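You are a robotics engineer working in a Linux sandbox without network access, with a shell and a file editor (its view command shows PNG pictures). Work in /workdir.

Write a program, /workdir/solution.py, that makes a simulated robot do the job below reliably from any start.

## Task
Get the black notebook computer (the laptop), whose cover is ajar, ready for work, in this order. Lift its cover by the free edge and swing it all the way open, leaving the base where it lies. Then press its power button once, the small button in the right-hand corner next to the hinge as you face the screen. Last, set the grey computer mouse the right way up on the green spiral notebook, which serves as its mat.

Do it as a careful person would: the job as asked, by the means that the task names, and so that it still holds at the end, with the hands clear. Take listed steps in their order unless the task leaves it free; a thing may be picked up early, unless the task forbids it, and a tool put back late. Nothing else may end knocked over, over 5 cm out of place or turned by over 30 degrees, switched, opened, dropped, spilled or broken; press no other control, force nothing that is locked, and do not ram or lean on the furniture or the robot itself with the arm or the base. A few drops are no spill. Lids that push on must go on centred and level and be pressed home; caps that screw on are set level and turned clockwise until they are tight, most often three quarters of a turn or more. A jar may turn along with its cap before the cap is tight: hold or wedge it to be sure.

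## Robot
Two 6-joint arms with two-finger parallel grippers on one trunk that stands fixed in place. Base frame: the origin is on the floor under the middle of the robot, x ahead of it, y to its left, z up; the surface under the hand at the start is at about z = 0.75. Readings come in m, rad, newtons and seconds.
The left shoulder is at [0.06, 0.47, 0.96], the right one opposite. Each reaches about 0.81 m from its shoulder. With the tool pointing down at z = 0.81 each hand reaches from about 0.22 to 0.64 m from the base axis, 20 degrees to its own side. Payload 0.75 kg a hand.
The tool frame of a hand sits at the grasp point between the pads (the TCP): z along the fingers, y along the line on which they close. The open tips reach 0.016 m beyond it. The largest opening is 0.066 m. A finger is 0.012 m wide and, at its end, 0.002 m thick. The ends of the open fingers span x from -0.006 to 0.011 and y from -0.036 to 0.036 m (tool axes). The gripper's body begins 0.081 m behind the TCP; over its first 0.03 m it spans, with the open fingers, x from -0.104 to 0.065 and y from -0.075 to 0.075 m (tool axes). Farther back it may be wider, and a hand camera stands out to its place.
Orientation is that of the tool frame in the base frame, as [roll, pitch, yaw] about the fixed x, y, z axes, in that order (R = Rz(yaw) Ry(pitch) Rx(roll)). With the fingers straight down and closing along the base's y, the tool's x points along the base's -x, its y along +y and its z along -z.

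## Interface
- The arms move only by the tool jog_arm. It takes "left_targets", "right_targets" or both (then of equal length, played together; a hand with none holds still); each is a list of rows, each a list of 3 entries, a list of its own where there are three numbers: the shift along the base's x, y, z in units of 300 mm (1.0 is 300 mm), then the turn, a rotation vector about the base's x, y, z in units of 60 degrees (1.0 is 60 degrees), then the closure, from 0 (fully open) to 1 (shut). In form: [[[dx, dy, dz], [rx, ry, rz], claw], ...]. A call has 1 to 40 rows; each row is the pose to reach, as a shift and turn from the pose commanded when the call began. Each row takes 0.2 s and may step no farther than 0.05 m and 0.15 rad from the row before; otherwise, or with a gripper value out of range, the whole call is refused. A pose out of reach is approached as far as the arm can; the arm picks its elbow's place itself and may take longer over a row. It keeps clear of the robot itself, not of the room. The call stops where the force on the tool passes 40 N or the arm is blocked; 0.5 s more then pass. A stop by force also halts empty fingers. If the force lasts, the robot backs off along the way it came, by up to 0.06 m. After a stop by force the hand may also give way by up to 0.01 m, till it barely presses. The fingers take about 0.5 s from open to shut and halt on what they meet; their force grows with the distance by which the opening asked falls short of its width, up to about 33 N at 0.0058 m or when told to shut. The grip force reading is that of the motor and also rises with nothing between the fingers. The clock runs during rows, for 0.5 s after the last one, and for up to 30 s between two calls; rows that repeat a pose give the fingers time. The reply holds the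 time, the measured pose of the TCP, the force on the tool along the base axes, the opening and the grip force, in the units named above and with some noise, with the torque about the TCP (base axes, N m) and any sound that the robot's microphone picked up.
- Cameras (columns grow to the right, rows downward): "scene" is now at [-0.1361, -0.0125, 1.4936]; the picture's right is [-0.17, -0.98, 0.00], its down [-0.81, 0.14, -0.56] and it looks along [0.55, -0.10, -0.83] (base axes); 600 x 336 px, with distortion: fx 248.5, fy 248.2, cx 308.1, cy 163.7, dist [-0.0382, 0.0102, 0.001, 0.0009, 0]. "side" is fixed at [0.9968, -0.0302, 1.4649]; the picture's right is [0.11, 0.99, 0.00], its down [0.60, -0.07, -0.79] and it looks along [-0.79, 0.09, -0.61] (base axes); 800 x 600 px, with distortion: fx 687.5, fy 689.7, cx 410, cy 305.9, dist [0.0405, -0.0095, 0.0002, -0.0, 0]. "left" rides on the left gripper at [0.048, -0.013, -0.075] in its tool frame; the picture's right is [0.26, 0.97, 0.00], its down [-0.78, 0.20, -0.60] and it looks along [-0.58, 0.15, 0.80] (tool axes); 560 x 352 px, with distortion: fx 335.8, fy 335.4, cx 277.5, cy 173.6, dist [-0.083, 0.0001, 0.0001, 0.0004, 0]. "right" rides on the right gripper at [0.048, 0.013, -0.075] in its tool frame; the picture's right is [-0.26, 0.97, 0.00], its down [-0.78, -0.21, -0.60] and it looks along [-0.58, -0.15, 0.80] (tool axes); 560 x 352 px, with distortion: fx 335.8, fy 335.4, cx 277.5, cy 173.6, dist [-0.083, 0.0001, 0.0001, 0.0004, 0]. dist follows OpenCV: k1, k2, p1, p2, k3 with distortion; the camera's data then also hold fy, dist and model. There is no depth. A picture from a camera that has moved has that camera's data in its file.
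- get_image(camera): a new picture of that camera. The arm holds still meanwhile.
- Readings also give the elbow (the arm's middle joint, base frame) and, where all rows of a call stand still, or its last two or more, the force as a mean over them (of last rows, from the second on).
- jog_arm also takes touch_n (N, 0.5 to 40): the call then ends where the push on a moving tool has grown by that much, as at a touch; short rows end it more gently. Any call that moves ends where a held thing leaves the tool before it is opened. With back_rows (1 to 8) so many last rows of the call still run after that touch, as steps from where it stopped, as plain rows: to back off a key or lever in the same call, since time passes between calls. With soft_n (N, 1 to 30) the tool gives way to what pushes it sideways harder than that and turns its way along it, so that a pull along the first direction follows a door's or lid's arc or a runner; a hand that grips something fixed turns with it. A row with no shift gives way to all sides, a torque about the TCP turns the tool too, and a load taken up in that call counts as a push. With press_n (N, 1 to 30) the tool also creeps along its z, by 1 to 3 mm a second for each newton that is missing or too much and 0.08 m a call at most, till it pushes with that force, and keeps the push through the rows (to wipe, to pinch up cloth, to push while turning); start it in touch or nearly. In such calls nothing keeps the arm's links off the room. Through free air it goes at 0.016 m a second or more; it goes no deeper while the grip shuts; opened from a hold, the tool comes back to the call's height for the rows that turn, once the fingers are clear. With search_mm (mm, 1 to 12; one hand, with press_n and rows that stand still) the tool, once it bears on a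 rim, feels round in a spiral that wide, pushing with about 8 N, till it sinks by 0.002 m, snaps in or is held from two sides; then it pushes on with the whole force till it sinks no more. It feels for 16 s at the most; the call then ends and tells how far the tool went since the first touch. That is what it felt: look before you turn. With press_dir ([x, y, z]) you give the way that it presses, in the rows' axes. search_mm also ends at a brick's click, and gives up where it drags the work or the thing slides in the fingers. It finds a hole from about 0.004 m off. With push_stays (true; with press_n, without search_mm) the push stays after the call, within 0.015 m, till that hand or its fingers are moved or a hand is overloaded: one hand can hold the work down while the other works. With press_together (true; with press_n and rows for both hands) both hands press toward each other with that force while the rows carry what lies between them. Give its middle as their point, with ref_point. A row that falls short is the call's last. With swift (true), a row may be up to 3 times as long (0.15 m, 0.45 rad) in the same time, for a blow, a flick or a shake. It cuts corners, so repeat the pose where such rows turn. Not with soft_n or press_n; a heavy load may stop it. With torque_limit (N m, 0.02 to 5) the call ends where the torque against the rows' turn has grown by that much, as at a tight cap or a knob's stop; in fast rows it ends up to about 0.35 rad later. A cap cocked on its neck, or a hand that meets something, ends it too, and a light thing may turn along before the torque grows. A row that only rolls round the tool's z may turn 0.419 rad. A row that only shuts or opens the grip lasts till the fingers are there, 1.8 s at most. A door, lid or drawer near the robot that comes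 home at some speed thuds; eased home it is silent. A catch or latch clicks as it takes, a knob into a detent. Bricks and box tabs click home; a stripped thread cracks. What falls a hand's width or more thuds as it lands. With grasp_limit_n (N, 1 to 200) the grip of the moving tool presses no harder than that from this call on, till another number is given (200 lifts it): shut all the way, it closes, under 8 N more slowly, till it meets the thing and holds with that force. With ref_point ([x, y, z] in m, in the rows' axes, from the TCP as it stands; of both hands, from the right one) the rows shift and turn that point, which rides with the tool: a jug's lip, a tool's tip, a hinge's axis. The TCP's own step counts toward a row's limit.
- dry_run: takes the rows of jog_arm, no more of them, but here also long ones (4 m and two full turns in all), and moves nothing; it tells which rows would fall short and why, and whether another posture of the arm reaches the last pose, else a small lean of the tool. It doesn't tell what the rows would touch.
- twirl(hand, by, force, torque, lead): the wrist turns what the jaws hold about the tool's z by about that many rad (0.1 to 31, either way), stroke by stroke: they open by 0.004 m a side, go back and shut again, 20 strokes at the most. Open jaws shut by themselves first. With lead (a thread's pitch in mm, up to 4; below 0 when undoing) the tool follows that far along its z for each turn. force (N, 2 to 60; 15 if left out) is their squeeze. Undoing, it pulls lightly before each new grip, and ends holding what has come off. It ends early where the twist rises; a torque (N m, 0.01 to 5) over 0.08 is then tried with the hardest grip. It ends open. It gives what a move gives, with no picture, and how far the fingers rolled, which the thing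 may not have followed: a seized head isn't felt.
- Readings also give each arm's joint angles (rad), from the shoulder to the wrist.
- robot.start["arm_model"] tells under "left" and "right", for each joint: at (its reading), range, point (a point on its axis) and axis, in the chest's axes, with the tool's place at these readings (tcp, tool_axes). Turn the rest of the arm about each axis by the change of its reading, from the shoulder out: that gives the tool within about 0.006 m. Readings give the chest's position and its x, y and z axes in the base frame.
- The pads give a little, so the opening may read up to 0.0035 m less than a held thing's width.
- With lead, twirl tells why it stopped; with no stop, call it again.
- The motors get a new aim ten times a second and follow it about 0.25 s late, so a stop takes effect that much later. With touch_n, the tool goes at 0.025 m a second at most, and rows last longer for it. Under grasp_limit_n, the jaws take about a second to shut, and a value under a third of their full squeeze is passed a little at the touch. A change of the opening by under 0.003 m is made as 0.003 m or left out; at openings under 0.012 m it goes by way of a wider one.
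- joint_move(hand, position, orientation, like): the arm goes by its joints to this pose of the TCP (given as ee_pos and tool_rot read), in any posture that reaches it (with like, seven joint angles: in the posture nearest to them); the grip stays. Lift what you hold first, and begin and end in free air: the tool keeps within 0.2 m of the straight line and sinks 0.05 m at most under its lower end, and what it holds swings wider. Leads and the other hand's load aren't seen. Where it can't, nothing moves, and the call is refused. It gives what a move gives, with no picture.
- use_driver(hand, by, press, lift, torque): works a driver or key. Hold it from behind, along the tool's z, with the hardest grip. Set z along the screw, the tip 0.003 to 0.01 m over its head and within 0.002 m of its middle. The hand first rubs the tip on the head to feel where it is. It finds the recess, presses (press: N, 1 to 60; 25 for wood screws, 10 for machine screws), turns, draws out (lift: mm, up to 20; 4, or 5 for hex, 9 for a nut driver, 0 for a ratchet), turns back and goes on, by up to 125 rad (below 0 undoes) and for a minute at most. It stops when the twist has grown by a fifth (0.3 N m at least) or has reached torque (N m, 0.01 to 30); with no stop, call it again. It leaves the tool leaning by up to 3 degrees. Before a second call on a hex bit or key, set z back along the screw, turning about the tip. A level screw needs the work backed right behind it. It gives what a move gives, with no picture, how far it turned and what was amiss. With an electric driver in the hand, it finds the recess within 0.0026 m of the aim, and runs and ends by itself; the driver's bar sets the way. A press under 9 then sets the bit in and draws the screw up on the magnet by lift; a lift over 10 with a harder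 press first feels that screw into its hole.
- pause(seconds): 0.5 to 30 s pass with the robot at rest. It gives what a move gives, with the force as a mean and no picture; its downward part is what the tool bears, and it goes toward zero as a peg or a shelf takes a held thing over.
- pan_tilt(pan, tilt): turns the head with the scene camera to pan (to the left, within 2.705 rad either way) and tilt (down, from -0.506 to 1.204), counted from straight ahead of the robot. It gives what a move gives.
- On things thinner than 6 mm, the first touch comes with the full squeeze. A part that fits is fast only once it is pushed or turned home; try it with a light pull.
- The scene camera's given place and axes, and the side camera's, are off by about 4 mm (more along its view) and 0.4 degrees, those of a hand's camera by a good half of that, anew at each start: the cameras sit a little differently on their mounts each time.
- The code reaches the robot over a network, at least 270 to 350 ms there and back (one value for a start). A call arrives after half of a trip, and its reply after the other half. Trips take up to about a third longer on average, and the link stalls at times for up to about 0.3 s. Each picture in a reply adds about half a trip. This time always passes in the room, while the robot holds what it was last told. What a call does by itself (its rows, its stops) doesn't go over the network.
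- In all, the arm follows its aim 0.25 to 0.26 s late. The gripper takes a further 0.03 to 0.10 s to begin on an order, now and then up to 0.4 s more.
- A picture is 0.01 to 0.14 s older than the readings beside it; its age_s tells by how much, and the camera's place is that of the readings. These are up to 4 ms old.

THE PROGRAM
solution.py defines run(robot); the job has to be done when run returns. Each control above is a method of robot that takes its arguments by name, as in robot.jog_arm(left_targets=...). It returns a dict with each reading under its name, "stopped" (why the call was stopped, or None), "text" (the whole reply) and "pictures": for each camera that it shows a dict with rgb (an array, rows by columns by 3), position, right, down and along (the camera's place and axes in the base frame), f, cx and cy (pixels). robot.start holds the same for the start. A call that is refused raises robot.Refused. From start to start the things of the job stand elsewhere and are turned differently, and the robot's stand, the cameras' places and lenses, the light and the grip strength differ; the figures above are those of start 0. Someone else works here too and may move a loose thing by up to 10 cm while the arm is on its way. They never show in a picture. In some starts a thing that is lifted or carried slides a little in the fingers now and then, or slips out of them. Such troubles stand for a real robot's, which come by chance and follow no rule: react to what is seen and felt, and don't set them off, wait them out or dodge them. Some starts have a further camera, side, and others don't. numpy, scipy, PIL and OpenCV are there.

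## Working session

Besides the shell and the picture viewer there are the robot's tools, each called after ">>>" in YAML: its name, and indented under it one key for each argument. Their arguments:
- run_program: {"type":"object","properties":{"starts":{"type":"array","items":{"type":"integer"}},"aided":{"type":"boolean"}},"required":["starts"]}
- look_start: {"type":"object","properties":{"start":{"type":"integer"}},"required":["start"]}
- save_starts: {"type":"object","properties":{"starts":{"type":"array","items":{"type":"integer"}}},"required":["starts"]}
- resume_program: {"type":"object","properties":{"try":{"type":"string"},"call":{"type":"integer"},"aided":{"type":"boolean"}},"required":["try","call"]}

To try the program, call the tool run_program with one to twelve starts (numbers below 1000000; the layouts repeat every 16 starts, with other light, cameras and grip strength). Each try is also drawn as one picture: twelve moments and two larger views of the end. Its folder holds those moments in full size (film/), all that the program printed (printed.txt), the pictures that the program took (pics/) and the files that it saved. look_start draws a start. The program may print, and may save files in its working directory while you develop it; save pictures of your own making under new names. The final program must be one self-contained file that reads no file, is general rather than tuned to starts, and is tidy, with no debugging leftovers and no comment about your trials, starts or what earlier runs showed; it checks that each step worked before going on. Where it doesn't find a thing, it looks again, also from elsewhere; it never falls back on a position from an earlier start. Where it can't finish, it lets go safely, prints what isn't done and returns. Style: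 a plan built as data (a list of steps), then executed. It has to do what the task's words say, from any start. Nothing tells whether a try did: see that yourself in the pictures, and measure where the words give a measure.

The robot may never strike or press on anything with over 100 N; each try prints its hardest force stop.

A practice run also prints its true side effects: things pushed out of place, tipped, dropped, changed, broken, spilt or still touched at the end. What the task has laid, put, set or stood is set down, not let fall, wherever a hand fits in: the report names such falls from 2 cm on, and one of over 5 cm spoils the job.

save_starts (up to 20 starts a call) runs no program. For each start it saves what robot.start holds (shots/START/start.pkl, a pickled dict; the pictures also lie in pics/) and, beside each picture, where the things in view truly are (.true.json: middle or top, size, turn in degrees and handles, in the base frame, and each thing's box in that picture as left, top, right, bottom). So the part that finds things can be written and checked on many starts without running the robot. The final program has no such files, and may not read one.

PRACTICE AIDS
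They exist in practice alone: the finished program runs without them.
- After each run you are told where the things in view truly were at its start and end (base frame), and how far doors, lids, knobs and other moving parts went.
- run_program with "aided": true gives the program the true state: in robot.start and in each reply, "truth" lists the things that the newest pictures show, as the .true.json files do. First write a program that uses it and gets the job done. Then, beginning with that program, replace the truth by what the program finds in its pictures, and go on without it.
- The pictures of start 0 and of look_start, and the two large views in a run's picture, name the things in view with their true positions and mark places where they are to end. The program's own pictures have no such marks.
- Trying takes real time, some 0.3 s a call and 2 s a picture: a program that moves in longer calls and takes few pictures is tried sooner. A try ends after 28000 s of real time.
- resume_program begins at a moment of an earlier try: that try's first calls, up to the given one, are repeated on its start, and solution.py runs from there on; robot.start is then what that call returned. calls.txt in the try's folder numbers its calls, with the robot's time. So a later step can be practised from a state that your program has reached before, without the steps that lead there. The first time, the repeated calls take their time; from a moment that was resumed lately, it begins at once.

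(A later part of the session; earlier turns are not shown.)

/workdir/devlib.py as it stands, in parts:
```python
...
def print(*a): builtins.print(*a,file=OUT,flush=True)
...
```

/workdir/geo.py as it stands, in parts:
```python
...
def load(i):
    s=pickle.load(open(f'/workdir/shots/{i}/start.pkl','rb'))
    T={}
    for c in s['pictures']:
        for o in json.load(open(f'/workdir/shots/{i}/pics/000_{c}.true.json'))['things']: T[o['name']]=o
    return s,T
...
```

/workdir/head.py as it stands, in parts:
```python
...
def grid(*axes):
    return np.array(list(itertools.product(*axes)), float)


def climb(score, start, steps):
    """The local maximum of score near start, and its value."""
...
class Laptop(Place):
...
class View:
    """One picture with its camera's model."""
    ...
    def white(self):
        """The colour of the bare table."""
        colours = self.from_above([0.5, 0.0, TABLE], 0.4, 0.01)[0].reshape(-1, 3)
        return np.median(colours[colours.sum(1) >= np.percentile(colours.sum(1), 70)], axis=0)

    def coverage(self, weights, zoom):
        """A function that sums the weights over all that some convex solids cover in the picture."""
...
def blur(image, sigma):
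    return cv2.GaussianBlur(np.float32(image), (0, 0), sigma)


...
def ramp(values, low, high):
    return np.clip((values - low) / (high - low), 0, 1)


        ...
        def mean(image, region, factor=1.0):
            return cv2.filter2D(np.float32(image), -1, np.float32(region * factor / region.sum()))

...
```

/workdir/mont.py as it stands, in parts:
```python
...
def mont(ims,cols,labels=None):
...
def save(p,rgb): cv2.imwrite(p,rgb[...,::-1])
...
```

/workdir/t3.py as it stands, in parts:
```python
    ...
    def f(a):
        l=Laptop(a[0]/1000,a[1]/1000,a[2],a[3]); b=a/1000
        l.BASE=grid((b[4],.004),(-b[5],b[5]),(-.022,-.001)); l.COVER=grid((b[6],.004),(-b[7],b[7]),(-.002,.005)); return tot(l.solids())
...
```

```bash
cd /workdir && cat vis.py && cat devlib.py
```

```text
import itertools
from scipy.ndimage import map_coordinates
from scipy.optimize import minimize


class View:
    """One picture with its camera model."""

    def __init__(self, picture):
        self.rgb = np.asarray(picture["rgb"])
        self.pos = np.array(picture["position"], float)
        u, _, v = np.linalg.svd(np.array([picture[k] for k in ("right", "down", "along")], float).T)
        self.axes = u @ v
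        self.focal = np.array([picture["f"], picture.get("fy", picture["f"])])
        self.centre = np.array([picture["cx"], picture["cy"]])
        self.dist = np.array(picture.get("dist", [0] * 5), float)

    def project(self, points):
        q = (np.asarray(points, float) - self.pos) @ self.axes
        x, y = (np.clip(q[..., k] / np.maximum(q[..., 2], 1e-3), -1.6, 1.6) for k in (0, 1))
        k1, k2, p1, p2, k3 = self.dist
        r = x * x + y * y
        g = 1 + r * (k1 + r * (k2 + r * k3))
        bent = [x * g + 2 * p1 * x * y + p2 * (r + 2 * x * x), y * g + p1 * (r + 2 * y * y) + 2 * p2 * x * y]
        return np.stack(bent, -1) * self.focal + self.centre

    def log_grey(self, blur):
        return cv2.GaussianBlur(np.log(self.rgb.mean(2) + 15), (0, 0), blur)

    def from_above(self, centre, half, cell):
        """The level plane through centre as a square map, and the place of each of its cells."""
        g = np.arange(half, -half - 1e-9, -cell)
        places = np.dstack(np.meshgrid(g, g, [0.0], indexing="ij")) + centre
        return cv2.remap(self.rgb, self.project(places).astype(np.float32), None, cv2.INTER_LINEAR), places


def sample(image, uv):
    return map_coordinates(image, [uv[..., 1], uv[..., 0]], order=1, mode="nearest")


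def grid(*axes):
    return np.array(list(itertools.product(*axes)), float)


def climb(score, start, steps):
    """The local maximum of score near start, and its value."""
    steps = np.asarray(steps, float)
    simplex = np.vstack([np.zeros(len(steps)), np.eye(len(steps))])
    best = minimize(lambda v: -score(start + v * steps), simplex[0], method="Nelder-Mead",
                    options=dict(initial_simplex=simplex, xatol=0.02, fatol=1e-4))
    return start + best.x * steps, -best.fun


def find_fingertips(view, tcp, rot):
    """Where the hand's camera sees the point between the open fingers' ends, in tool axes."""
    edges = []
    for side in (-0.033, 0.033):
        a, b = np.array([0.005, side, 0]), np.array([-0.005, side, 0])
        edges += [(a, b), (a, a + [0.0058, 0, -0.02]), (b, b + [-0.002, 0, -0.011])]
    model = np.array([a + (b - a) * np.linspace(0.1, 0.9, 12)[:, None] for a, b in edges])
    image = view.log_grey(1.3)

    def score(tips):
        uv = view.project((model + tips[..., None, None, :]) @ rot.T + tcp)
        run = uv[..., -1:, :] - uv[..., :1, :]
        across = 1.5 * run[..., ::-1] * [1, -1] / np.linalg.norm(run, axis=-1, keepdims=True)
        step = sample(image, uv + across) - sample(image, uv - across)
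        return np.sqrt(np.abs(step.reshape(*step.shape[:-1], 3, 4).mean(-1))).mean((-1, -2))

    trials = grid(np.arange(-5.6, 5.7, 0.7), np.arange(-5.6, 5.7, 0.7), range(-7, 8)) / 1000 + [0.0035, 0, 0.0165]
    return climb(score, trials[score(trials).argmax()], [0.0004] * 3)


def find_button(view, guess, reach):
    """The power symbol's place within reach of guess, and how well it matches."""
    cell = 0.0004
    top, places = view.from_above(guess, reach + 0.010, cell)
    top = cv2.GaussianBlur(top.mean(2).astype(np.float32), (0, 0), 0.7)
    best = (None, -1)
    for scale in (0.88, 1.0, 1.14):
        down, right = np.mgrid[-25:26, -25:26] * cell * 1000 / scale
        r = np.hypot(down, right)
        symbol = (np.abs(r - 1.95) < 0.45) | ((np.abs(right) < 0.45) & (np.abs(down - 1.6) < 1.5))
        pattern = cv2.GaussianBlur((0.25 * (r < 4.5) + symbol).astype(np.float32), (0, 0), 1.2)
        match = cv2.matchTemplate(top, pattern, cv2.TM_CCOEFF_NORMED)
        i, j = np.unravel_index(match.argmax(), match.shape)
        if match[i, j] > best[1]:
            best = (places[i + 25, j + 25], match[i, j])
    return best
import numpy as np, cv2, pickle
from scipy.spatial.transform import Rotation as Rot
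np.set_printoptions(precision=4,suppress=True,linewidth=200)
def frame(z,x):
    z=np.array(z,float);z/=np.linalg.norm(z);x=np.array(x,float);x=x-z*(x@z);x/=np.linalg.norm(x);return np.array([x,np.cross(z,x),z]).T
class Dev:
    def __init__(s,robot):
        s.r=robot; s.last=robot.start; s.log=[('start',robot.start)]
        s.cmd={h:np.array(robot.start.get(h+"_ee_pos",[0,0,0.])) for h in ('left','right')}
        s.claw={h:float(np.clip(1-robot.start.get(h+"_grip_width",.066)/0.066,0,1)) for h in ('left','right')}
    def pose(s,h): return np.array(s.last[h+'_ee_pos']),Rot.from_euler('xyz',s.last[h+'_tool_rot']).as_matrix()
    def note(s,tag,r):
        s.log.append((tag,r))
        if 'left_ee_pos' in r: s.last=r
        return r
    def truth(s,r=None): return {o['name']:o for o in (r or s.log[-1][1]).get('truth',[])}
    def path(s,h,way,tag='',step=0.03,turn=0.12,hold=0,ramp=False,**kw):
        p0,R0=s.pose(h); p,R,c=p0,R0,s.claw[h]; rows=[]
        for w in way:
            p1=p if w[0] is None else np.array(w[0],float); R1=R if w[1] is None else w[1]; c1=c if w[2] is None else w[2]
            rv=Rot.from_matrix(R1@R.T).as_rotvec()
            n=max(1,int(np.ceil(max(np.linalg.norm(p1-p)/step,np.linalg.norm(rv)/turn,abs(c1-c)*.033/step*ramp))))
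            for k in range(1,n+1):
                f=k/n
                rows.append([((p+(p1-p)*f-p0)/0.3).tolist(),((Rot.from_rotvec(rv*f)*Rot.from_matrix(R@R0.T)).as_rotvec()/(np.pi/3)).tolist(),float(c+(c1-c)*f if ramp else c1)])
            p,R,c=p1,R1,c1
        rows+=[rows[-1]]*hold
        r=s.note(tag,s.r.jog_arm(**{h+'_targets':rows},**kw)); s.claw[h]=c
        a,b=s.pose(h); s.cmd[h]=s.cmd[h]+p-p0
        if r['stopped']: s.cmd={k:s.pose(k)[0] for k in s.cmd}
        print(f"{len(s.log)-1} {tag} t={r['t']:.1f} n={len(rows)} pos",a,'err',np.round((a-p)*1000,1),np.round(np.degrees(Rot.from_matrix(b@R.T).as_rotvec()),1),'lag',np.round((s.cmd[h]-a)*1000),'F',r[h+'_contact_force'],'w',r[h+'_grip_width'],r[h+'_grip_force'],(r['stopped'] or '')[:70],[l for l in r['text'].split('\n') if 'sound' in l.lower() or 'heard' in l.lower()] or '')
        return r
    def go(s,h,p=None,R=None,c=None,tag='',**kw): return s.path(h,[(p,R,c)],tag,**kw)
    def pic(s,cam,tag=''):
        r=s.note(tag or cam,s.r.get_image(camera=cam)); return r['pictures'][cam]
    def save(s): pickle.dump(s.log,open('log.pkl','wb'))
import builtins
OUT=open('out.txt','w')
def print(*a): builtins.print(*a,file=OUT,flush=True)
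def say(*a): builtins.print(*a); print(*a)
def run(robot):
    d=Dev(robot)
    try: main(d)
    finally: d.save()
from scipy.optimize import least_squares
class Arm:
    def __init__(s,st,h):
        m=st['arm_model'][h]; s.at=np.array(m['at']); s.rng=np.array(m['range']); c=np.array(st['chest position'])
        s.pt=np.array(m['point'])+c; s.ax=np.array(m['axis']); s.tcp=np.array(m['tcp'])+c; s.R=np.array(m['tool_axes']).T
    def fk(s,q):
        R=np.eye(3);t=np.zeros(3)
        for i in (0,1,3,4,5,6):
            r=cv2.Rodrigues(s.ax[i]*(q[i]-s.at[i]))[0]
            t=t+R@(s.pt[i]-r@s.pt[i]); R=R@r
        return (R@s.tcp+t,R@s.R)
    def ik(s,p,R,q0):
        def f(q):
            a,b=s.fk(q); return np.r_[a-p,0.2*Rot.from_matrix(b@R.T).as_rotvec(),q[2]]
        r=least_squares(f,np.array(q0,float)); return r.x
def ori(el,az,roll):
    el,az=np.radians([el,az]); z=np.array([np.cos(el)*np.cos(az),np.cos(el)*np.sin(az),-np.sin(el)])
    return frame(z,[-np.cos(az)*np.sin(el),-np.sin(az)*np.sin(el),-np.cos(el)])@Rot.from_euler('z',roll,degrees=True).as_matrix()
def jgo(d,h,p,R,c,seed,tag):
    A=Arm(d.r.start,h); q0=np.array(d.last[h+'_joint angles']); q1=A.ik(p,R,seed); print('   q',q1.round(2))
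    W=[A.fk(q0+(q1-q0)*f) for f in np.linspace(0,1,200)]; keep=[W[0]]
    for i,w in enumerate(W[1:]):
        if np.linalg.norm(w[0]-keep[-1][0])>.04 or Rot.from_matrix(w[1]@keep[-1][1].T).magnitude()>.135: keep.append(W[i])
    keep=keep[1:]+[(p,R)]
    for k in range(0,len(keep),36): d.path(h,[(a,b,c) for a,b in keep[k:k+36]],tag,step=.049,turn=.149)
    print('   q',d.last[h+'_joint angles'])
def hook(side,piv,th,pitch,psi,flip,w=.066,depth=.022,off=0):
    p=np.radians(pitch);s=np.radians(psi); z0=np.array([np.cos(p),0,-np.sin(p)]); n=np.array([np.sin(p),0,np.cos(p)])
    z=z0*np.cos(s)+np.array([0,-side,0])*np.sin(s); yv=n*flip; R=np.array([np.cross(yv,z),yv,z]).T
    t=np.radians(th); u=np.array([-np.cos(t),0,np.sin(t)]); v=np.array([np.sin(t),0,np.cos(t)])
    return piv+.2363*u+off*v+n*(w/2+.001)+(z0 if th<pitch and depth>0 else -u)*depth-z*.016,R
def state(d,piv):
    T=d.truth(); print('      lid',T['laptop lid']['now'],np.round((np.array(T['laptop lid']['pivot'])-piv)*1000),T['laptop lid']['axis'][0],'tilt',T.get('laptop',{}).get('tilt'),'L',d.last['left_contact_force'],'R',d.last['right_contact_force'],d.last['left_ee_pos'][2],d.last['right_ee_pos'][2])
def press(d,h,p,R,n=12):
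    f0=d.last[h+'_contact_force'][2]
    for k in range(14):
        f=d.last[h+'_contact_force'][2]-f0
        if f>n-1.5: break
        z=d.pose(h)[0][2]
        if f<3: d.go(h,[p[0],p[1],z-.006],R,tag='dn',step=.003)
        else: d.go(h,d.pose(h)[0]-[0,0,min(.007,(n-f)/1500)],None,tag='dn',step=.003)
def angle(d,h,piv,K):
    p,R=d.pose(h); q=p+R@K-piv; return np.degrees(np.arctan2(q[2],-q[0])),np.hypot(q[0],q[2])
def on(piv,th,r): t=np.radians(th); return piv+r*np.array([-np.cos(t),0,np.sin(t)])
```

```bash
cd /workdir && cat e7.py && echo ------- && cat e8.py && echo ------- && cat e10.py
```

```text
Z=np.array([0,0,1.])
def hk(piv,th,w=.066,depth=.022,off=0,r=.243):
    pitch=np.interp(th,[20,40,60,105],[37,38,50,27]); psi=np.interp(th,[20,46,105],[25,27,23])
    p=np.radians(pitch);s=np.radians(psi); z0=np.array([np.cos(p),0,-np.sin(p)]); n=np.array([np.sin(p),0,np.cos(p)])
    z=z0*np.cos(s)+np.array([0,-1,0])*np.sin(s); R=np.array([np.cross(n,z),n,z]).T
    t=np.radians(th); u=np.array([-np.cos(t),0,np.sin(t)]); v=np.array([np.sin(t),0,np.cos(t)])
    return piv+r*u+off*v+n*w/2+(z0 if th<pitch and depth>0 else -u)*depth-z*.016,R
def ang(d,piv):
    p,R=d.pose('left'); tip=p+R@[0,-d.last['left_grip_width']/2,.016]; T=np.arange(10,125,.25)
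    D=np.array([(lambda a:a[0]+a[1][:,2]*.016)(hk(piv,t,0))-tip for t in T])[:,[0,2]]; k=np.linalg.norm(D,axis=1).argmin()
    print('      t',T[k],np.round(-D[k]*1000)); return T[k]
def inch(d,piv,t,end,p0):
    for k in range(12):
        a,R=hk(piv,t,depth=.032); lag=d.cmd['left']-d.pose('left')[0]
        d.go('left',a+[.007,0,.03]-lag,R,0,tag=f'open{t:.0f}',step=.007,ramp=True)
        t=max(ang(d,piv),t-2); state(d,p0)
        a,R=hk(piv,t+6,w=.014,depth=.032); lag=d.cmd['left']-d.pose('left')[0]
        d.go('left',a+[-.007,0,.03]-lag,R,1-.014/.066,tag=f'shut{t:.0f}',step=.007,ramp=True)
        t=ang(d,piv); state(d,p0)
        if t>end: break
    return t
def main(d):
    T=d.truth(); piv=np.array(T['laptop lid']['pivot'])
    w=.016; R=ori(27,105,27); tip=piv+[-.241+.055,-.16,0]; p=tip-R@[0,-np.sign(R[2,1])*w/2,.016]
    jgo(d,'right',p+[0,-.07,.09],R,1-w/.066,[0,.5,0,2.4,1.2,1.1,-2.6],'r_over')
    d.go('right',p+[0,-.05,.016],R,tag='r_low')
    d.go('right',p+[0,0,.018],R,tag='r_in',step=.01)
    press(d,'right',p,R,20)
    state(d,piv)
    jgo(d,'left',*hk(piv,20,depth=-.014,off=.07),0,[1.4,.7,0,1.4,-1.1,.8,.4],'l_over')
    d.go('left',*hk(piv,20,depth=-.012,off=-.008),tag='l_front',step=.015);d.pic('left')
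    d.go('left',*hk(piv,20,w=.04,depth=.025),tag='l_in',step=.008)
    t=inch(d,piv,20,51,piv)
    say('stage1',t,d.truth()['laptop lid']['now'],np.array(d.truth()['laptop lid']['pivot'])-piv,d.truth()['laptop lid']['axis'])
    if d.truth()['laptop lid']['now']<45: return
    lag=d.cmd['left']-d.pose('left')[0]; piv2=piv+[0,.09,0]
    d.go('left',d.pose('left')[0]-lag+.015*Z,c=0,tag='open',hold=2)
    d.go('left',d.pose('left')[0]+[0,.09,0],tag='shift',step=.015); state(d,piv)
    d.path('right',[(p+[0,0,.05],None,None),(p+[0,-.09,.05],None,None),(p+[0,-.1,.13],None,None)],'r_off')
    R=ori(68,87,-95); p=piv+[-.241+.035,.075,0]-R[:,2]*.016
    jgo(d,'right',p+[0,-.33,.07],R,1,[.5,.5,0,2,.4,.4,-2.4],'r_turn')
    d.go('right',p+[0,-.25,.04],R,1,'r_in')
    d.go('right',p+.035*Z,R,1,'r_in')
    d.go('right',p+.01*Z,R,1,'r_low')
    r=d.go('right',hold=9,press_n=20,press_dir=[0,0,-1],push_stays=True,tag='press'); state(d,piv)
    t=inch(d,piv2,t-2,58,piv)
    for k in range(12):
        d.go('left',*hk(piv2,min(t+8,max(105,t+3))),0,tag=f'arc{t:.0f}',step=.007,ramp=True); t=ang(d,piv2); state(d,piv)
        if d.truth()['laptop lid']['now']>104.5 or t>112: break
    d.go('left',*hk(piv2,t+3),0,tag=f'more',step=.007,ramp=True); t=ang(d,piv2); state(d,piv)
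    say('stage2',t,d.truth()['laptop lid']['now'],np.array(d.truth()['laptop lid']['pivot'])-piv,d.truth()['laptop lid']['axis'])
    d.go('left',*hk(piv2,105,depth=0,off=-.1),tag='back');state(d,piv)
    d.go('left',d.pose('left')[0]+[-.1,.25,.1],tag='away')
    d.path('right',[(p+.1*Z,None,None),(p+[0,-.3,.2],None,0)],'r_off'); d.pic('scene')
    if d.truth()['laptop lid']['now']<100: return
    b=np.array(d.truth()['laptop lid']['pivot'])+[-0.025,-0.155,0]
    R=frame([.36,0,-1],[1,0,0])
    jgo(d,'right',b+[-0.06,0,0.16],R,0,[.6,.4,0,1.8,-.3,.7,-2.3],'over');d.pic('right')
    d.go('right',b+[-0.02,0,0.05],R,0,'over');d.pic('right')
    print([o for k,o in d.truth().items() if 'lap' in k or 'utton' in k])
-------
Z=np.array([0,0,1.])
def main(d):
    T=d.truth(); m=T['computer mouse']; c=np.array(m['centre']); a=np.radians((m['yaw']+90)%180-90)
    R=frame(-Z,[np.sin(a),-np.cos(a),0]); p=np.array([c[0],c[1],.773])-R[:,0]*.0035
    def ms(t):
        o=d.truth().get('computer mouse'); say(t,o and (np.round((np.array(o['centre'])-c)*1000),o['yaw']-m['yaw'],o['tilt']),np.round((d.pose('left')[0]-p)*1000,1),d.last['left_contact_force'][2],d.last['left_grip_width'],d.last['left_grip_force'])
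    jgo(d,'left',p+.14*Z,R,0,[.7,0,0,2,0,1,2.3],'over');d.pic('left')
    for h in (.08,.045,.025):
        d.go('left',p+h*Z,R,step=.012);d.pic('left')
    d.go('left',p+.012*Z,R,step=.005);ms('12')
    d.go('left',p,R,step=.005);d.pic('left');ms('0')
    d.go('left',c=1,grasp_limit_n=15);d.pic('left');ms('shut')
    d.go('left',p+.05*Z,R,step=.01);d.pic('left');ms('up'); d.pic('scene')
    if 'side' in d.r.start['pictures']: d.pic('side')
-------
Z=np.array([0,0,1.])
def main(d):
    h='right'; d.note('p',d.r.pause(seconds=.5)); d.cmd={k:d.pose(k)[0] for k in ('left','right')}; d.claw={'left':0,'right':0}
    tips,s=find_fingertips(View(d.pic(h)),*d.pose(h)); say(tips,s)
    b=np.array([.478,-.195,.768]); R=frame([.466,0,-1],[1,0,0]); K=tips-[.005,0,0]
    for n,off in enumerate(([0,0],[-4,0],[4,0],[0,4],[0,-4],[-8,0],[7,0],[0,7])):
        o=np.r_[off,0]/1000
        d.go(h,b-R@K+[-.035,0,.09],R,.55,'up')
        for back,up in ((.016,.04),(.007,.022),(0,.009)):
            d.go(h,b+o-R@K+[-back,0,up],R,.55,'dn',step=.008)
            if n==0 or back: b,s=find_button(View(d.pic(h)),b,.025); print('   b',b,s)
        d.go(h,c=1,tag='shut',grasp_limit_n=200); out=[]
        if n==0: d.pic(h)
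        for k in range(6):
            r=d.go(h,[*(b+o-R@K)[:2],d.pose(h)[0][2]-.005],R,tag='push',step=.005); p,Q=d.pose(h)
            out.append((np.round((p+Q@K-b)*1000,1).tolist(),r[h+'_contact_force'][2],d.truth().get('laptop power button',{}).get('now'),[l for l in r['text'].split('\n') if not l.startswith(('left','right','chest','head','t:'))]))
        say(off,out if n==0 else out[1::2])
        r=d.go(h,d.pose(h)[0]+[-.005,0,.07],tag='off'); say([l for l in r['text'].split('\n') if not l.startswith(('left','right','chest','head','t:'))])
        if n<2: d.pic('scene');d.pic(h)
```

```bash
cd /workdir && cat t1.py && echo ---- && cat t3.py && echo ---- && cat show.py && echo ---- && cat lg2.sh && cat shots/0/*scene*.true.json 2>/dev/null | head -c 2500; ls shots/0 shots/0/pics runs
```

```text
from head import *
import head,time,pickle
from geo import load
np.set_printoptions(precision=1,suppress=True,linewidth=200)
head.print=lambda *a:print(a[1:],end=' ')
def test(tag,pic,T):
    v=View(pic); t=time.time(); l=find_laptop(v); t=time.time()-t; lid=T['laptop lid']
    print(tag,(l.origin-lid['pivot'])[:2]*1000,round(l.yaw+np.degrees(lid['axis'][0]),1),round(l.angle-lid['now'],1),lid['now'],f'{t:.1f}s',end=' | ')
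    n=find_notebook(v); print((n.origin-T['notebook']['centre'])[:2]*1000,round((n.yaw-T['notebook']['yaw'])%180-90,1),end=' | ')
    m=spot_mouse(v,n); c=T['computer mouse']['centre']; far=np.linalg.norm(head.SP-c,axis=2)>.07
    print((m.origin-c)[:2]*1000,(m.yaw-90-T['computer mouse']['yaw']+180)%360-180,f'{head.SM.max():.2f} {head.SM[far].max():.2f}')
if __name__=='__main__':
    from devlib import ori
    print(np.abs(pointing(27,105,27)-ori(27,105,27)).max())
    for i in range(16):
        s,T=load(i); test(i,s['pictures']['scene'],T)
    for run in ('011_start2','009_start2','009_start12'):
        for tag,r in pickle.load(open(f'runs/{run}/log.pkl','rb')):
            if tag=='scene': test(run,r['pictures']['scene'],{o['name']:o for o in r['truth']})
----
from head import *
import pickle
from geo import load
np.set_printoptions(precision=1,suppress=True,linewidth=200)
D=[(i,load(i)[0]['pictures']['scene'],load(i)[1]) for i in range(16)]
for run in ('011_start2','009_start2','009_start12'):
    D+=[(run,r['pictures']['scene'],{o['name']:o for o in r['truth']}) for tag,r in pickle.load(open(f'runs/{run}/log.pkl','rb')) if tag=='scene']
if __name__=='__main__':
  O=[]
  for tag,p,T in D:
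    v=View(p); light=ramp(v.rgb.sum(2)/v.white().sum(),.18,.75); tot=v.coverage(cv2.Laplacian(blur(light,.8),cv2.CV_32F)-.03*np.float32(light),8); lid=T['laptop lid']
    def f(a):
        l=Laptop(a[0]/1000,a[1]/1000,a[2],a[3]); b=a/1000
        l.BASE=grid((b[4],.004),(-b[5],b[5]),(-.022,-.001)); l.COVER=grid((b[6],.004),(-b[7],b[7]),(-.002,.005)); return tot(l.solids())
    t=np.array([lid['pivot'][0]*1000,lid['pivot'][1]*1000,-np.degrees(lid['axis'][0]),lid['now'],-238,177,-238,177])
    a=max((t+np.r_[g,[0]*6] for g in grid(range(-12,13,2),range(-12,13,2))),key=f)
    for k in range(3): a,s=climb(f,a,[2,2,.5,1e-6,2,2,2,2])
    a[:4]-=t[:4]; O.append(a); print(tag,a,round(s/v.focal[0],2))
  print(np.mean(O,0),np.std(O,0))
----
import sys,pickle
from mont import *
# usage: show.py run cols width idx[:x0,y0,x1,y1]...
L=pickle.load(open(f'runs/{sys.argv[1]}/log.pkl','rb')); cols=int(sys.argv[2]); W=int(sys.argv[3])
ims=[];lab=[]
for a in sys.argv[4:]:
    i=int(a.split(':')[0])
    for c,p in L[i][1]['pictures'].items():
        im=p['rgb']
        if ':' in a:
            x0,y0,x1,y1=map(int,a.split(':')[1].split(',')); im=im[y0:y1,x0:x1]
        ims.append(cv2.resize(gam(im,0.55),(W,int(W*im.shape[0]/im.shape[1])),interpolation=cv2.INTER_AREA if W<im.shape[1] else cv2.INTER_CUBIC));lab.append(f'{i} {L[i][0]}')
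save('tmp/a.png',mont(ims,cols,lab))
----
./lg.sh $1 | grep -v -e ' open[0-9]' -e ' shut[0-9]' -e ' arc[0-9]' -e ' dn ' | tr '\n' '~' | sed 's/~ lid/ lid/g' | tr '~' '\n' | sed 's/tilt 0 //'
runs:
002_start5
003_start5
004_start5
005_start0
005_start12
005_start4
005_start5
006_start5
007_start0
008_start0
008_start1
008_start12
008_start13
008_start16
008_start2
008_start21
008_start3
008_start32
008_start4
008_start5
008_start7
009_start12
009_start2
010_start2
011_start2
012_start0
012_start12
012_start5
013_start12
014_start2

shots/0:
pics
start.pkl

shots/0/pics:
000_left.json
000_left.png
000_left.true.json
000_right.json
000_right.png
000_right.true.json
000_scene.json
000_scene.png
000_scene.true.json
000_side.json
000_side.png
000_side.true.json
```

View /workdir/start0/pics/000_scene.png

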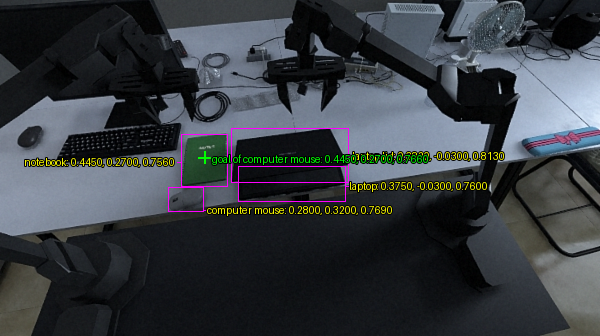

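```bash
cd /workdir && cat shots/0/pics/000_scene.true.json | tr -d ' \n' | head -c 1800; echo; cat > t4.py <<'EOF'
from head import *
from t3 import D
import time
def find(view, free):
    light = ramp(view.rgb.sum(2) / view.white().sum(), 0.18, 0.75)
    def solids(v):
        l=Laptop(*v[:4]); s=1+v[4]*free
        l.BASE=grid((-.2367,.004),(-.177,.177),(-.022,-.001))*s; l.COVER=grid((-.2346,.004),(-.1777,.1777),(-.002,.005))*s
        return l.solids()
    def fit(sigma, zoom,pen):
        weights = cv2.Laplacian(blur(light, sigma), cv2.CV_32F) * sigma - pen * np.float32(light)
        total = view.coverage(weights, zoom)
        return lambda v: total(solids(v))
    rough, fine = fit(2.5, 1,.05), fit(.9, 6,.03)
    found = []
    for angle in (20, 50, 75, 100):
        start = max(grid(np.arange(0.38, 0.67, 0.02), np.arange(-0.3, 0.21, 0.02), [0], [angle],[0]), key=rough)
        start = climb(rough, start, [0.01, 0.01, 4, 8,0])[0]
        found.append(climb(fine, start, [0.003, 0.003, 1, 2,.01]))
    best, score = max(found, key=lambda f: f[1])
    for k in range(2): best, score = climb(fine, best, [0.002, 0.002, 0.7, 1.5,.01])
    return best,score/view.focal[0],[(round(f[0][3]),round(f[1]/view.focal[0],2)) for f in found]
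for free in (0,1):
  O=[]
  for tag,p,T in D:
    t=time.time();b,s,f=find(View(p),free); lid=T['laptop lid'];t=time.time()-t
    e=np.r_[(b[:2]-lid['pivot'][:2])*1000,b[2]+np.degrees(lid['axis'][0]),b[3]-lid['now'],b[4]*100*free,(b[0]-.2367*b[4]*free-lid['pivot'][0])*1000]; O.append(e)
    if free==0: print(tag,e,round(s,2),f,round(t,1))
  print(np.mean(O,0),np.std(O,0),np.abs(O).max(0))
EOF
python3 t4.py | sed 's/np.float64//g'
```

```text
{"time_s":0.0,"things":[{"name":"laptoplid","centre":[0.382,-0.03,0.813],"handles":[[0.271,-0.03,0.853]],"moves":"turns","axis":[0.0,1.0,0.0],"pivot":[0.493,-0.03,0.772],"now":19.9,"shut_open":[0.0,105.0],"box":[231,128,348,182]},{"name":"computermouse","centre":[0.28,0.32,0.769],"size":[0.063,0.112,0.038],"yaw":12.0,"tilt":0,"foot_top_z":[0.75,0.788],"box":[168,187,203,211]},{"name":"notebook","centre":[0.445,0.27,0.756],"size":[0.155,0.21,0.013],"yaw":-90.0,"tilt":0,"foot_top_z":[0.75,0.763],"box":[181,134,227,186]},{"name":"laptop","centre":[0.375,-0.03,0.76],"size":[0.36,0.245,0.021],"yaw":90.0,"tilt":0,"foot_top_z":[0.75,0.771],"box":[238,166,345,201]}]}
0 [-0.7 -0.2 -0.4 -0.2  0.  -0.7] 0.3 [(20, (0.3)), (49, (0.19)), (57, (0.1)), (67, (0.04))] 0.7
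1 [-10.    3.7   0.1  -0.3   0.  -10. ] 0.27 [(20, (0.27)), (49, (0.21)), (57, (0.11)), (15, (-0.16))] 0.7
2 [-5.3 -3.8 -0.3 -0.   0.  -5.3] 0.3 [(20, (0.3)), (49, (0.19)), (69, (0.06)), (49, (0.19))] 0.6
3 [-1.2  8.1 -0.2 -0.   0.  -1.2] 0.3 [(20, (0.3)), (49, (0.19)), (69, (0.09)), (42, (0.04))] 0.6
4 [-0.3  5.5  0.1 -0.1  0.  -0.3] 0.31 [(20, (0.31)), (47, (0.22)), (65, (0.03)), (72, (0.02))] 0.7
5 [-6.8  0.9  0.2  0.4  0.  -6.8] 0.34 [(20, (0.34)), (50, (0.22)), (59, (0.11)), (133, (-0.28))] 0.6
6 [-2.5 -1.  -0.2  0.2  0.  -2.5] 0.33 [(20, (0.33)), (49, (0.21)), (68, (0.09)), (69, (0.09))] 0.6
7 [-2.3 -6.9 -0.2  0.1  0.  -2.3] 0.31 [(20, (0.31)), (49, (0.2)), (61, (0.1)), (92, (-0.32))] 0.5
8 [-4.3 -1.1 -0.3  0.5  0.  -4.3] 0.3 [(21, (0.3)), (49, (0.19)), (69, (0.09)), (31, (0.06))] 0.6
9 [-7.7  2.8  0.2  0.3  0.  -7.7] 0.31 [(20, (0.31)), (49, (0.19)), (69, (0.07)), (54, (0.0))] 0.6
10 [-3.5  6.3 -0.1  0.2  0.  -3.5] 0.3 [(20, (0.3)), (49, (0.2)), (55, (-0.0)), (-75, (0.02))] 0.6
11 [-4.7  3.1  0.   0.1  0.  -4.7] 0.31 [(20, (0.31)), (50, (0.21)), (70, (0.05)), (-7, (-0.03))] 0.6
12 [-2.9  4.3 -0.1  0.4  0.  -2.9] 0.29 [(20, (0.29)), (52, (0.18)), (52, (0.18)), (186, (0.01))] 0.6
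13 [ 1.2 -1.9 -0.1  0.9  0.   1.2] 0.26 [(21, (0.26)), (51, (0.18)), (60, (0.15)), (-6, (-0.07))] 0.5
14 [-11.1   4.   -0.1   0.1   0.  -11.1] 0.24 [(20, (0.24)), (50, (0.17)), (58, (0.09)), (99, (-0.33))] 0.6
15 [-3.7  9.1  0.4  0.2  0.  -3.7] 0.33 [(20, (0.33)), (50, (0.21)), (70, (0.07)), (97, (-0.39))] 0.6
011_start2 [-1.5 -2.8 -0.1  3.1  0.  -1.5] 0.44 [(33, (0.06)), (49, (0.22)), (76, (0.18)), (108, (0.44))] 0.6
009_start2 [-1.4 -3.7 -0.3 -0.1  0.  -1.4] 0.37 [(43, (0.22)), (57, (0.37)), (57, (0.37)), (92, (-0.08))] 0.6
009_start12 [-0.2  3.3  0.1  0.7  0.  -0.2] 0.34 [(-6, (0.23)), (75, (0.34)), (75, (0.34)), (75, (0.34))] 0.6
[-3.6  1.6 -0.1  0.3  0.  -3.6] [3.3 4.2 0.2 0.7 0.  3.3] [11.1  9.1  0.4  3.1  0.  11.1]
[-3.8  1.5 -0.1  0.4 -0.1 -3.6] [3.4 4.2 0.2 0.7 0.6 2.6] [11.7  9.   0.4  3.3  1.4  8.3]
```

```bash
cd /workdir && cat mont.py && cat > t5.py <<'EOF'
import pickle
from mont import *
ims=[];lab=[]
for run in ('012_start0','012_start5','012_start12'):
    L=pickle.load(open(f'runs/{run}/log.pkl','rb'))
    for i in (2,4,6):
        ims.append(L[i][1]['pictures']['left']['rgb']);lab.append(f'{run} {i}')
save('tmp/a.png',mont(ims,3,lab))
EOF
python3 t5.py
```

```text
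import pickle,sys,numpy as np,cv2
def mont(ims,cols,labels=None):
    h=max(i.shape[0] for i in ims); w=max(i.shape[1] for i in ims)
    rows=(len(ims)+cols-1)//cols
    M=np.zeros((rows*h,cols*w,3),np.uint8)
    for k,i in enumerate(ims):
        if i.ndim==2: i=np.dstack([i]*3)
        i=np.ascontiguousarray(i).copy()
        if labels: cv2.putText(i,str(labels[k]),(4,16),0,0.55,(255,255,0),2)
        M[k//cols*h:k//cols*h+i.shape[0],k%cols*w:k%cols*w+i.shape[1]]=i
    return M
def save(p,rgb): cv2.imwrite(p,rgb[...,::-1])
def gam(rgb,g=0.6): return (255*(rgb/255.)**g).astype(np.uint8)
```

View /workdir/tmp/a.png

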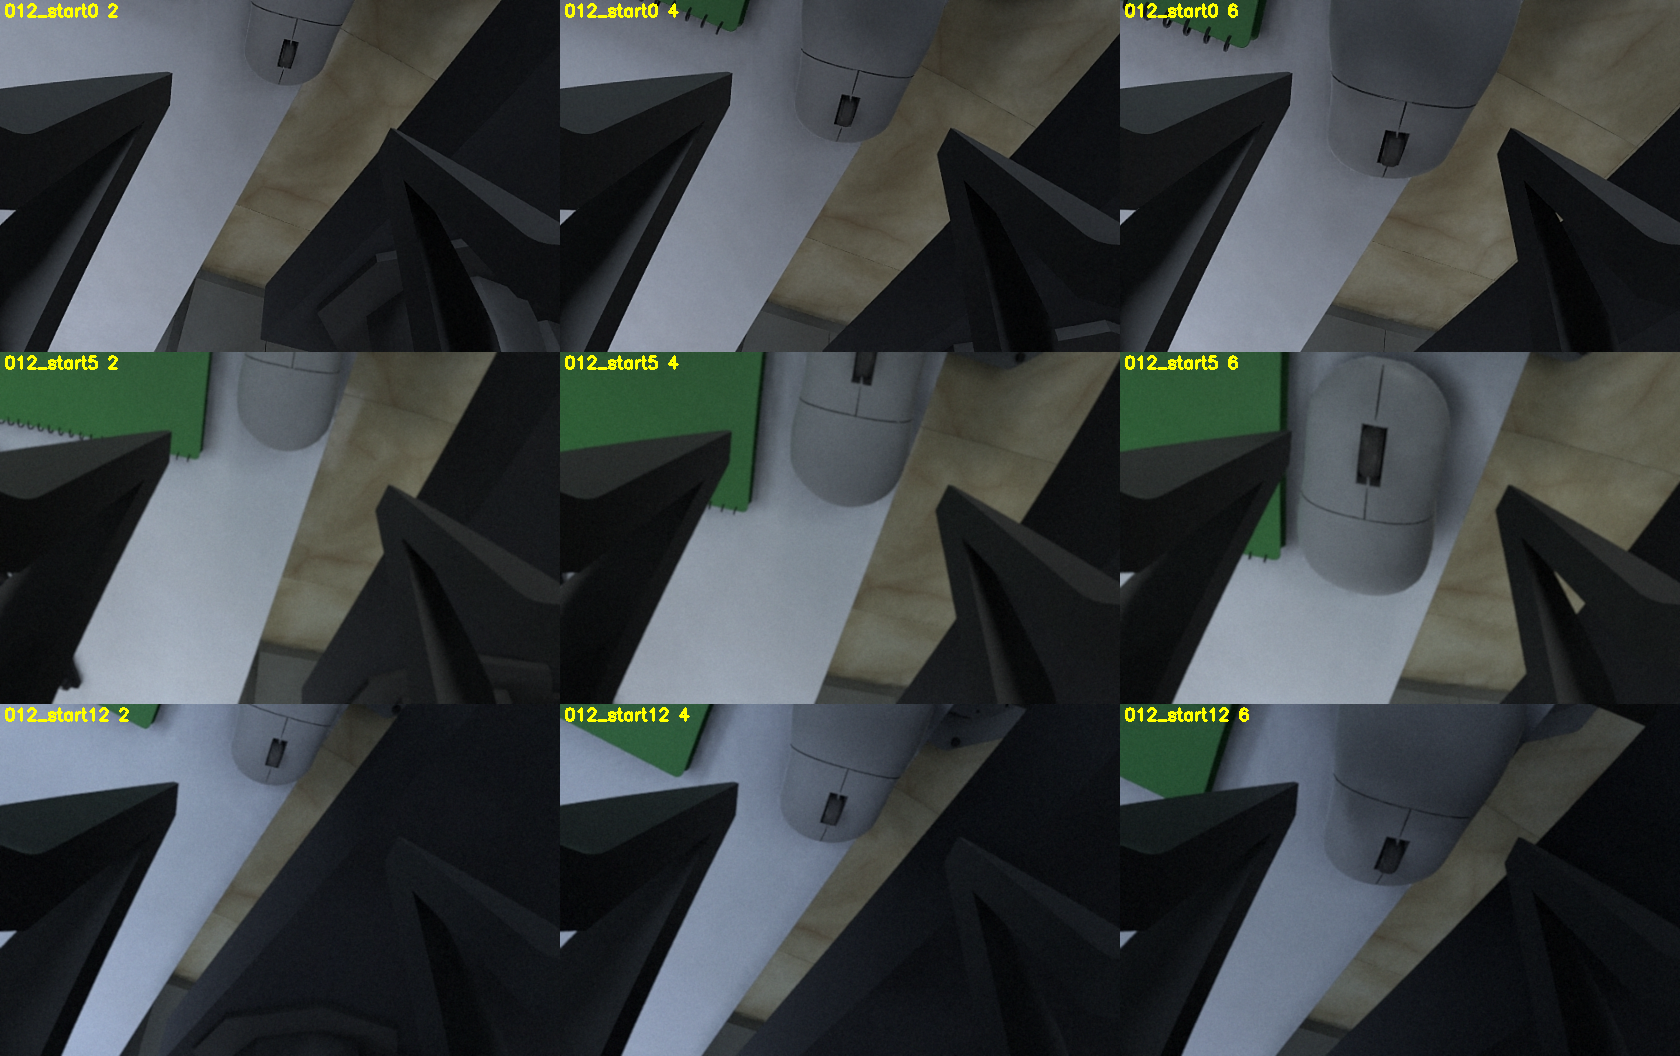

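```bash
cd /workdir && cat lg.sh; ./lg.sh 011_start2 | cut -c1-170 | head -75
```

```text
#!/bin/bash
grep -v '^   q' runs/$1/out.txt | sed 's/  */ /g; s/\[ /[/g; s/ \]/]/g; s/\. / /g; s/\.\]/]/g; s/ t=[0-9.]* n=[0-9]* pos//' | cut -c1-200
1 r_over [0.3017 -0.2766 0.8735] err [-2.7 -2.6 1] [0.7 2.3 1.1] lag [3 3 -1] F [11.7, 1.9, -8.4] w 0.0163 0.0 
2 r_low [0.302 -0.2566 0.8058] err [-2.4 -2.6 7.3] [0.1 -0.9 -0.2] lag [5 5 -8] F [-9.2, -3.6, 7.7] w 0.0163 0.1 
3 r_in [0.3039 -0.2038 0.8] err [-0.5 0.2 -0.5] [-0 -0.6 0] lag [6 5 -8] F [-8.8, -5.1, 7.9] w 0.0163 0.1 
4 dn [0.3047 -0.2029 0.7935] err [0.3 1.1 -0.5] [-0.2 0.3 -0.3] lag [5 4 -7] F [-9.3, -3.3, 7.1] w 0.0163 0.1 
5 dn [0.3068 -0.2019 0.7934] err [2.4 2.1 5.9] [0.7 -0.4 0.1] lag [3 2 -13] F [-10.2, -3.6, 17.6] w 0.0152 0.1 
6 dn [0.3084 -0.2007 0.7929] err [1.6 1.2 6.4] [0.8 -0.7 0.3] lag [1 0 -20] F [-12.2, -6.6, 28.9] w 0.014 0.1 
 lid 19.9 [0 0 0] 0.0 tilt 0 L [0.6, -0.8, 1.7] R [-12.2, -6.6, 28.9] 1.1138 0.7929
7 l_over [0.2856 -0.0204 0.9669] err [0.9 2.8 6.1] [-0.3 1.3 -0.3] lag [-1 -3 -6] F [1.3, -3.9, 4.6] w 0.066 0.0 
8 l_front [0.2582 -0.0258 0.8855] err [-1.7 -2.6 -1.3] [0.1 -0.1 -0.6] lag [1 0 -5] F [1.2, -4.2, 4.3] w 0.066 0.0 
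10 l_in [0.2843 -0.0192 0.862] err [-1.8 4 -2.8] [0.6 -0.2 -0] lag [3 -4 -2] F [-2.1, 5.5, 5.0] w 0.066 0.1 
11 open20 [0.2958 -0.0149 0.8656] err [-7.8 4.3 -37.4] [4.1 1 -0.6] lag [11 -8 35] F [-4.7, -1.4, -17.8] w 0.066 0.1 
 t 17.75 [7 -3]
 lid 19.8 [0 0 0] 0.0 tilt 0 L [-4.7, -1.4, -17.8] R [-12.0, -6.7, 28.1] 0.8656 0.7928
12 shut18 [0.283 -0.0148 0.8685] err [10.5 0 8] [-0.8 -0.2 1.1] lag [0 -8 27] F [5.4, -19.9, -17.4] w 0.0147 2.9 
 t 23.25 [2 -1]
 lid 24.5 [4 -3 0] 0.02 tilt 0 L [5.4, -19.9, -17.4] R [-8.9, -3.8, 27.2] 0.8685 0.793
13 open23 [0.3002 -0.0167 0.8882] err [-11.2 -1.9 1.9] [-0.4 -0 -1.2] lag [11 -6 25] F [-7.3, 3.9, -9.9] w 0.066 0.1 
 t 23.25 [3 -1]
 lid 24.6 [4 -3 0] 0.02 tilt 0 L [-7.3, 3.9, -9.9] R [-8.9, -4.7, 25.8] 0.8882 0.793
14 shut23 [0.2911 -0.0144 0.8862] err [9.3 2.2 -4] [0.5 0.3 0.6] lag [2 -9 29] F [2.7, -7.2, -15.8] w 0.0143 2.0 
 t 28.0 [1 -1]
 lid 29.1 [6 -3 0] 0.02 tilt 0 L [2.7, -7.2, -15.8] R [-8.8, -3.7, 24.6] 0.8862 0.793
15 open28 [0.3094 -0.0182 0.9058] err [-8.9 -3.8 3.6] [-0.4 0.2 -0.6] lag [11 -5 26] F [-6.1, -1.3, -9.5] w 0.066 0.3 
 t 28.0 [4 -2]
 lid 29.1 [6 -3 0] 0.02 tilt 0 L [-6.1, -1.3, -9.5] R [-8.8, -1.7, 23.8] 0.9058 0.793
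16 shut28 [0.3017 -0.0184 0.9058] err [9 -0.3 -1] [-0.1 -0.2 0.6] lag [2 -5 27] F [5.9, -17.4, -14.5] w 0.0152 2.8 
 t 33.25 [0 -1]
 lid 34.3 [7 -4 0] 0.02 tilt 0 L [5.9, -17.4, -14.5] R [-8.2, -2.2, 23.7] 0.9058 0.793
17 open33 [0.3205 -0.0187 0.9245] err [-9.3 -0.3 0.8] [0.3 0.2 -0.4] lag [11 -4 26] F [-8.6, 7.8, -10.4] w 0.066 0.1 
 t 33.25 [3 -2]
 lid 34.3 [7 -4 0] 0.02 tilt 0 L [-8.6, 7.8, -10.4] R [-8.1, -2.9, 23.9] 0.9245 0.793
18 shut33 [0.3145 -0.0195 0.9239] err [9.3 -0.9 0.2] [-0.7 0.2 0.7] lag [2 -3 26] F [5.8, -16.6, -10.3] w 0.0147 2.2 
 t 38.5 [0 -0]
 lid 39.7 [8 -5 0] 0.03 tilt 0 L [5.8, -16.6, -10.3] R [-7.7, -2.0, 23.9] 0.9239 0.793
19 open38 [0.3339 -0.0191 0.9421] err [-8.8 0.4 -0.2] [0.4 -0.2 -0.7] lag [11 -4 26] F [-11.0, 11.4, -8.2] w 0.066 0.3 
 t 38.75 [3 -3]
 lid 39.7 [8 -5 0] 0.03 tilt 0 L [-11.0, 11.4, -8.2] R [-7.3, -3.3, 23.4] 0.9421 0.793
20 shut39 [0.3286 -0.019 0.9393] err [8.6 -0 0.2] [-0.3 -0.3 0.6] lag [2 -4 26] F [2.1, -5.9, -10.6] w 0.0143 1.7 
 t 43.75 [1 -0]
 lid 44.7 [8 -5 0] 0.03 tilt 0 L [2.1, -5.9, -10.6] R [-5.1, -1.4, 24.4] 0.9393 0.793
21 open44 [0.3487 -0.0189 0.957] err [-8 0.1 0.6] [0.2 0.2 -0.2] lag [10 -4 25] F [-11.3, 13.3, -8.6] w 0.066 0.2 
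 t 44.0 [3 -3]
 lid 44.7 [8 -5 0] 0.03 tilt 0 L [-11.3, 13.3, -8.6] R [-6.7, -3.1, 23.5] 0.957 0.793
22 shut44 [0.342 -0.0197 0.9519] err [6.4 -0.8 -1.4] [0.1 -0.1 0.4] lag [4 -3 27] F [-1.8, 0.9, -10.7] w 0.0145 1.3 
 t 48.25 [0 -0]
 lid 48.8 [8 -5 0] 0.03 tilt 0 L [-1.8, 0.9, -10.7] R [-6.3, -2.8, 23.8] 0.9519 0.793
23 open48 [0.3613 -0.0203 0.9696] err [-7.3 -0.6 3] [-0.2 0.4 -0.4] lag [11 -2 24] F [-11.5, 13.8, -7.2] w 0.066 1.1 
 t 48.5 [1 -2]
 lid 48.8 [8 -5 0] 0.03 tilt 0 L [-11.5, 13.8, -7.2] R [-6.0, -3.0, 23.4] 0.9696 0.793
24 shut48 [0.3547 -0.0207 0.9643] err [6.2 -0.3 -1] [-0.2 -0.6 0.1] lag [5 -2 25] F [-1.5, 1.6, -9.7] w 0.014 1.6 
 t 52.75 [-1 1]
 lid 52.8 [9 -5 0] 0.03 tilt 0 L [-1.5, 1.6, -9.7] R [-5.5, -2.3, 23.6] 0.9643 0.793
stage1 52.75 52.8 [0.009 -0.005 0] [0.03, 1.0, 0.0]
25 open [0.3539 -0.0194 0.9632] err [4.2 -0.9 8.6] [-0.7 -0 0.3] lag [1 -1 16] F [7.1, -18.2, -1.8] w 0.0658 0.1 
26 shift [0.3535 0.0699 0.97] err [-0.4 -0.7 6.8] [-0.5 -0.2 0.1] lag [1 -1 9] F [7.0, -14.7, -1.5] w 0.0658 0.1 
 lid 52.8 [9 -5 0] 0.03 tilt 0 L [7.0, -14.7, -1.5] R [-5.2, -2.4, 24.0] 0.97 0.793
27 r_off [0.2993 -0.3072 0.8928] err [-5.1 -3.2 -19.7] [-1.8 2.2 0.4] lag [3 3 0] F [5.3, 1.3, -9.2] w 0.0163 0.1 
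28 r_turn [0.2821 -0.2946 0.8575] err [-5.6 -3.6 0.7] [1.2 10.1 -9.4] lag [8 6 -1] F [10.3, 2.1, -4.6] w 0.0 21.0 
29 r_in [0.2864 -0.2137 0.8331] err [-1.3 -2.7 6.3] [0.2 -0.7 0.4] lag [10 9 -7] F [-7.5, -8.3, 4.2] w 0.0 20.6 
30 r_in [0.2887 0.0363 0.8137] err [1 -2.7 -8.1] [-0.4 -0.5 0.1] lag [9 12 1] F [-7.9, -17.3, 2.1] w 0.0 21.3 
31 r_low [0.2886 0.0403 0.7991] err [0.9 1.3 2.3] [0 -0.1 0.1] lag [8 11 -1] F [-3.0, -7.2, 4.8] w 0.0 21.2 
32 press [0.2912 0.0481 0.7821] err [2.6 7.8 -17] [2.1 -0.7 -0] lag [5 3 16] F [-11.7, -22.9, 24.1] w 0.0 20.6 
 lid 52.7 [10 -3 0] 0.04 tilt 0 L [6.9, -14.7, -2.0] R [-11.7, -22.9, 24.1] 0.9697 0.7821
33 open51 [0.3738 0.0708 0.9883] err [-5.4 2.3 -1.1] [-0 0.5 -0.4] lag [7 -4 11] F [-9.5, 11.7, -7.6] w 0.066 0.4 
 t 54.0 [-4 4]
 lid 52.7 [10 -3 0] 0.05 tilt 0 L [-9.5, 11.7, -7.6] R [-8.7, -19.6, 23.5] 0.9883 0.7819
34 shut54 [0.3674 0.0704 0.9822] err [-3.6 -0.2 -7.4] [0.9 0.3 0.1] lag [10 -3 18] F [-12.8, 14.0, -11.5] w 0.0152 4.4 
 t 57.5 [-5 8]
 lid 55.4 [12 -3 0] 0.06 tilt 0 L [-12.8, 14.0, -11.5] R [-8.5, -19.5, 23.2] 0.9822 0.782
35 open58 [0.3893 0.0675 0.9998] err [-3.3 -2.9 5.3] [-0.2 0.1 -0.4] lag [14 -0 13] F [-19.7, 18.1, -7.6] w 0.066 0.1 
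 t 58.5 [-5 7]
 lid 55.5 [14 -4 0] 0.07 tilt 0 L [-19.7, 18.1, -7.6] R [-6.4, -15.9, 26.9] 0.9998 0.7819
36 shut58 [0.3852 0.0651 0.9972] err [7.1 -2.3 2.2] [-1 -0.3 0.6] lag [6 2 11] F [2.6, -10.3, -0.1] w 0.015 3.5 
 t 63.5 [-6 12]
 lid 60.2 [16 -4 0] 0.07 tilt 0 L [2.6, -10.3, -0.1] R [-7.4, -19.2, 25.9] 0.9972 0.7818
```

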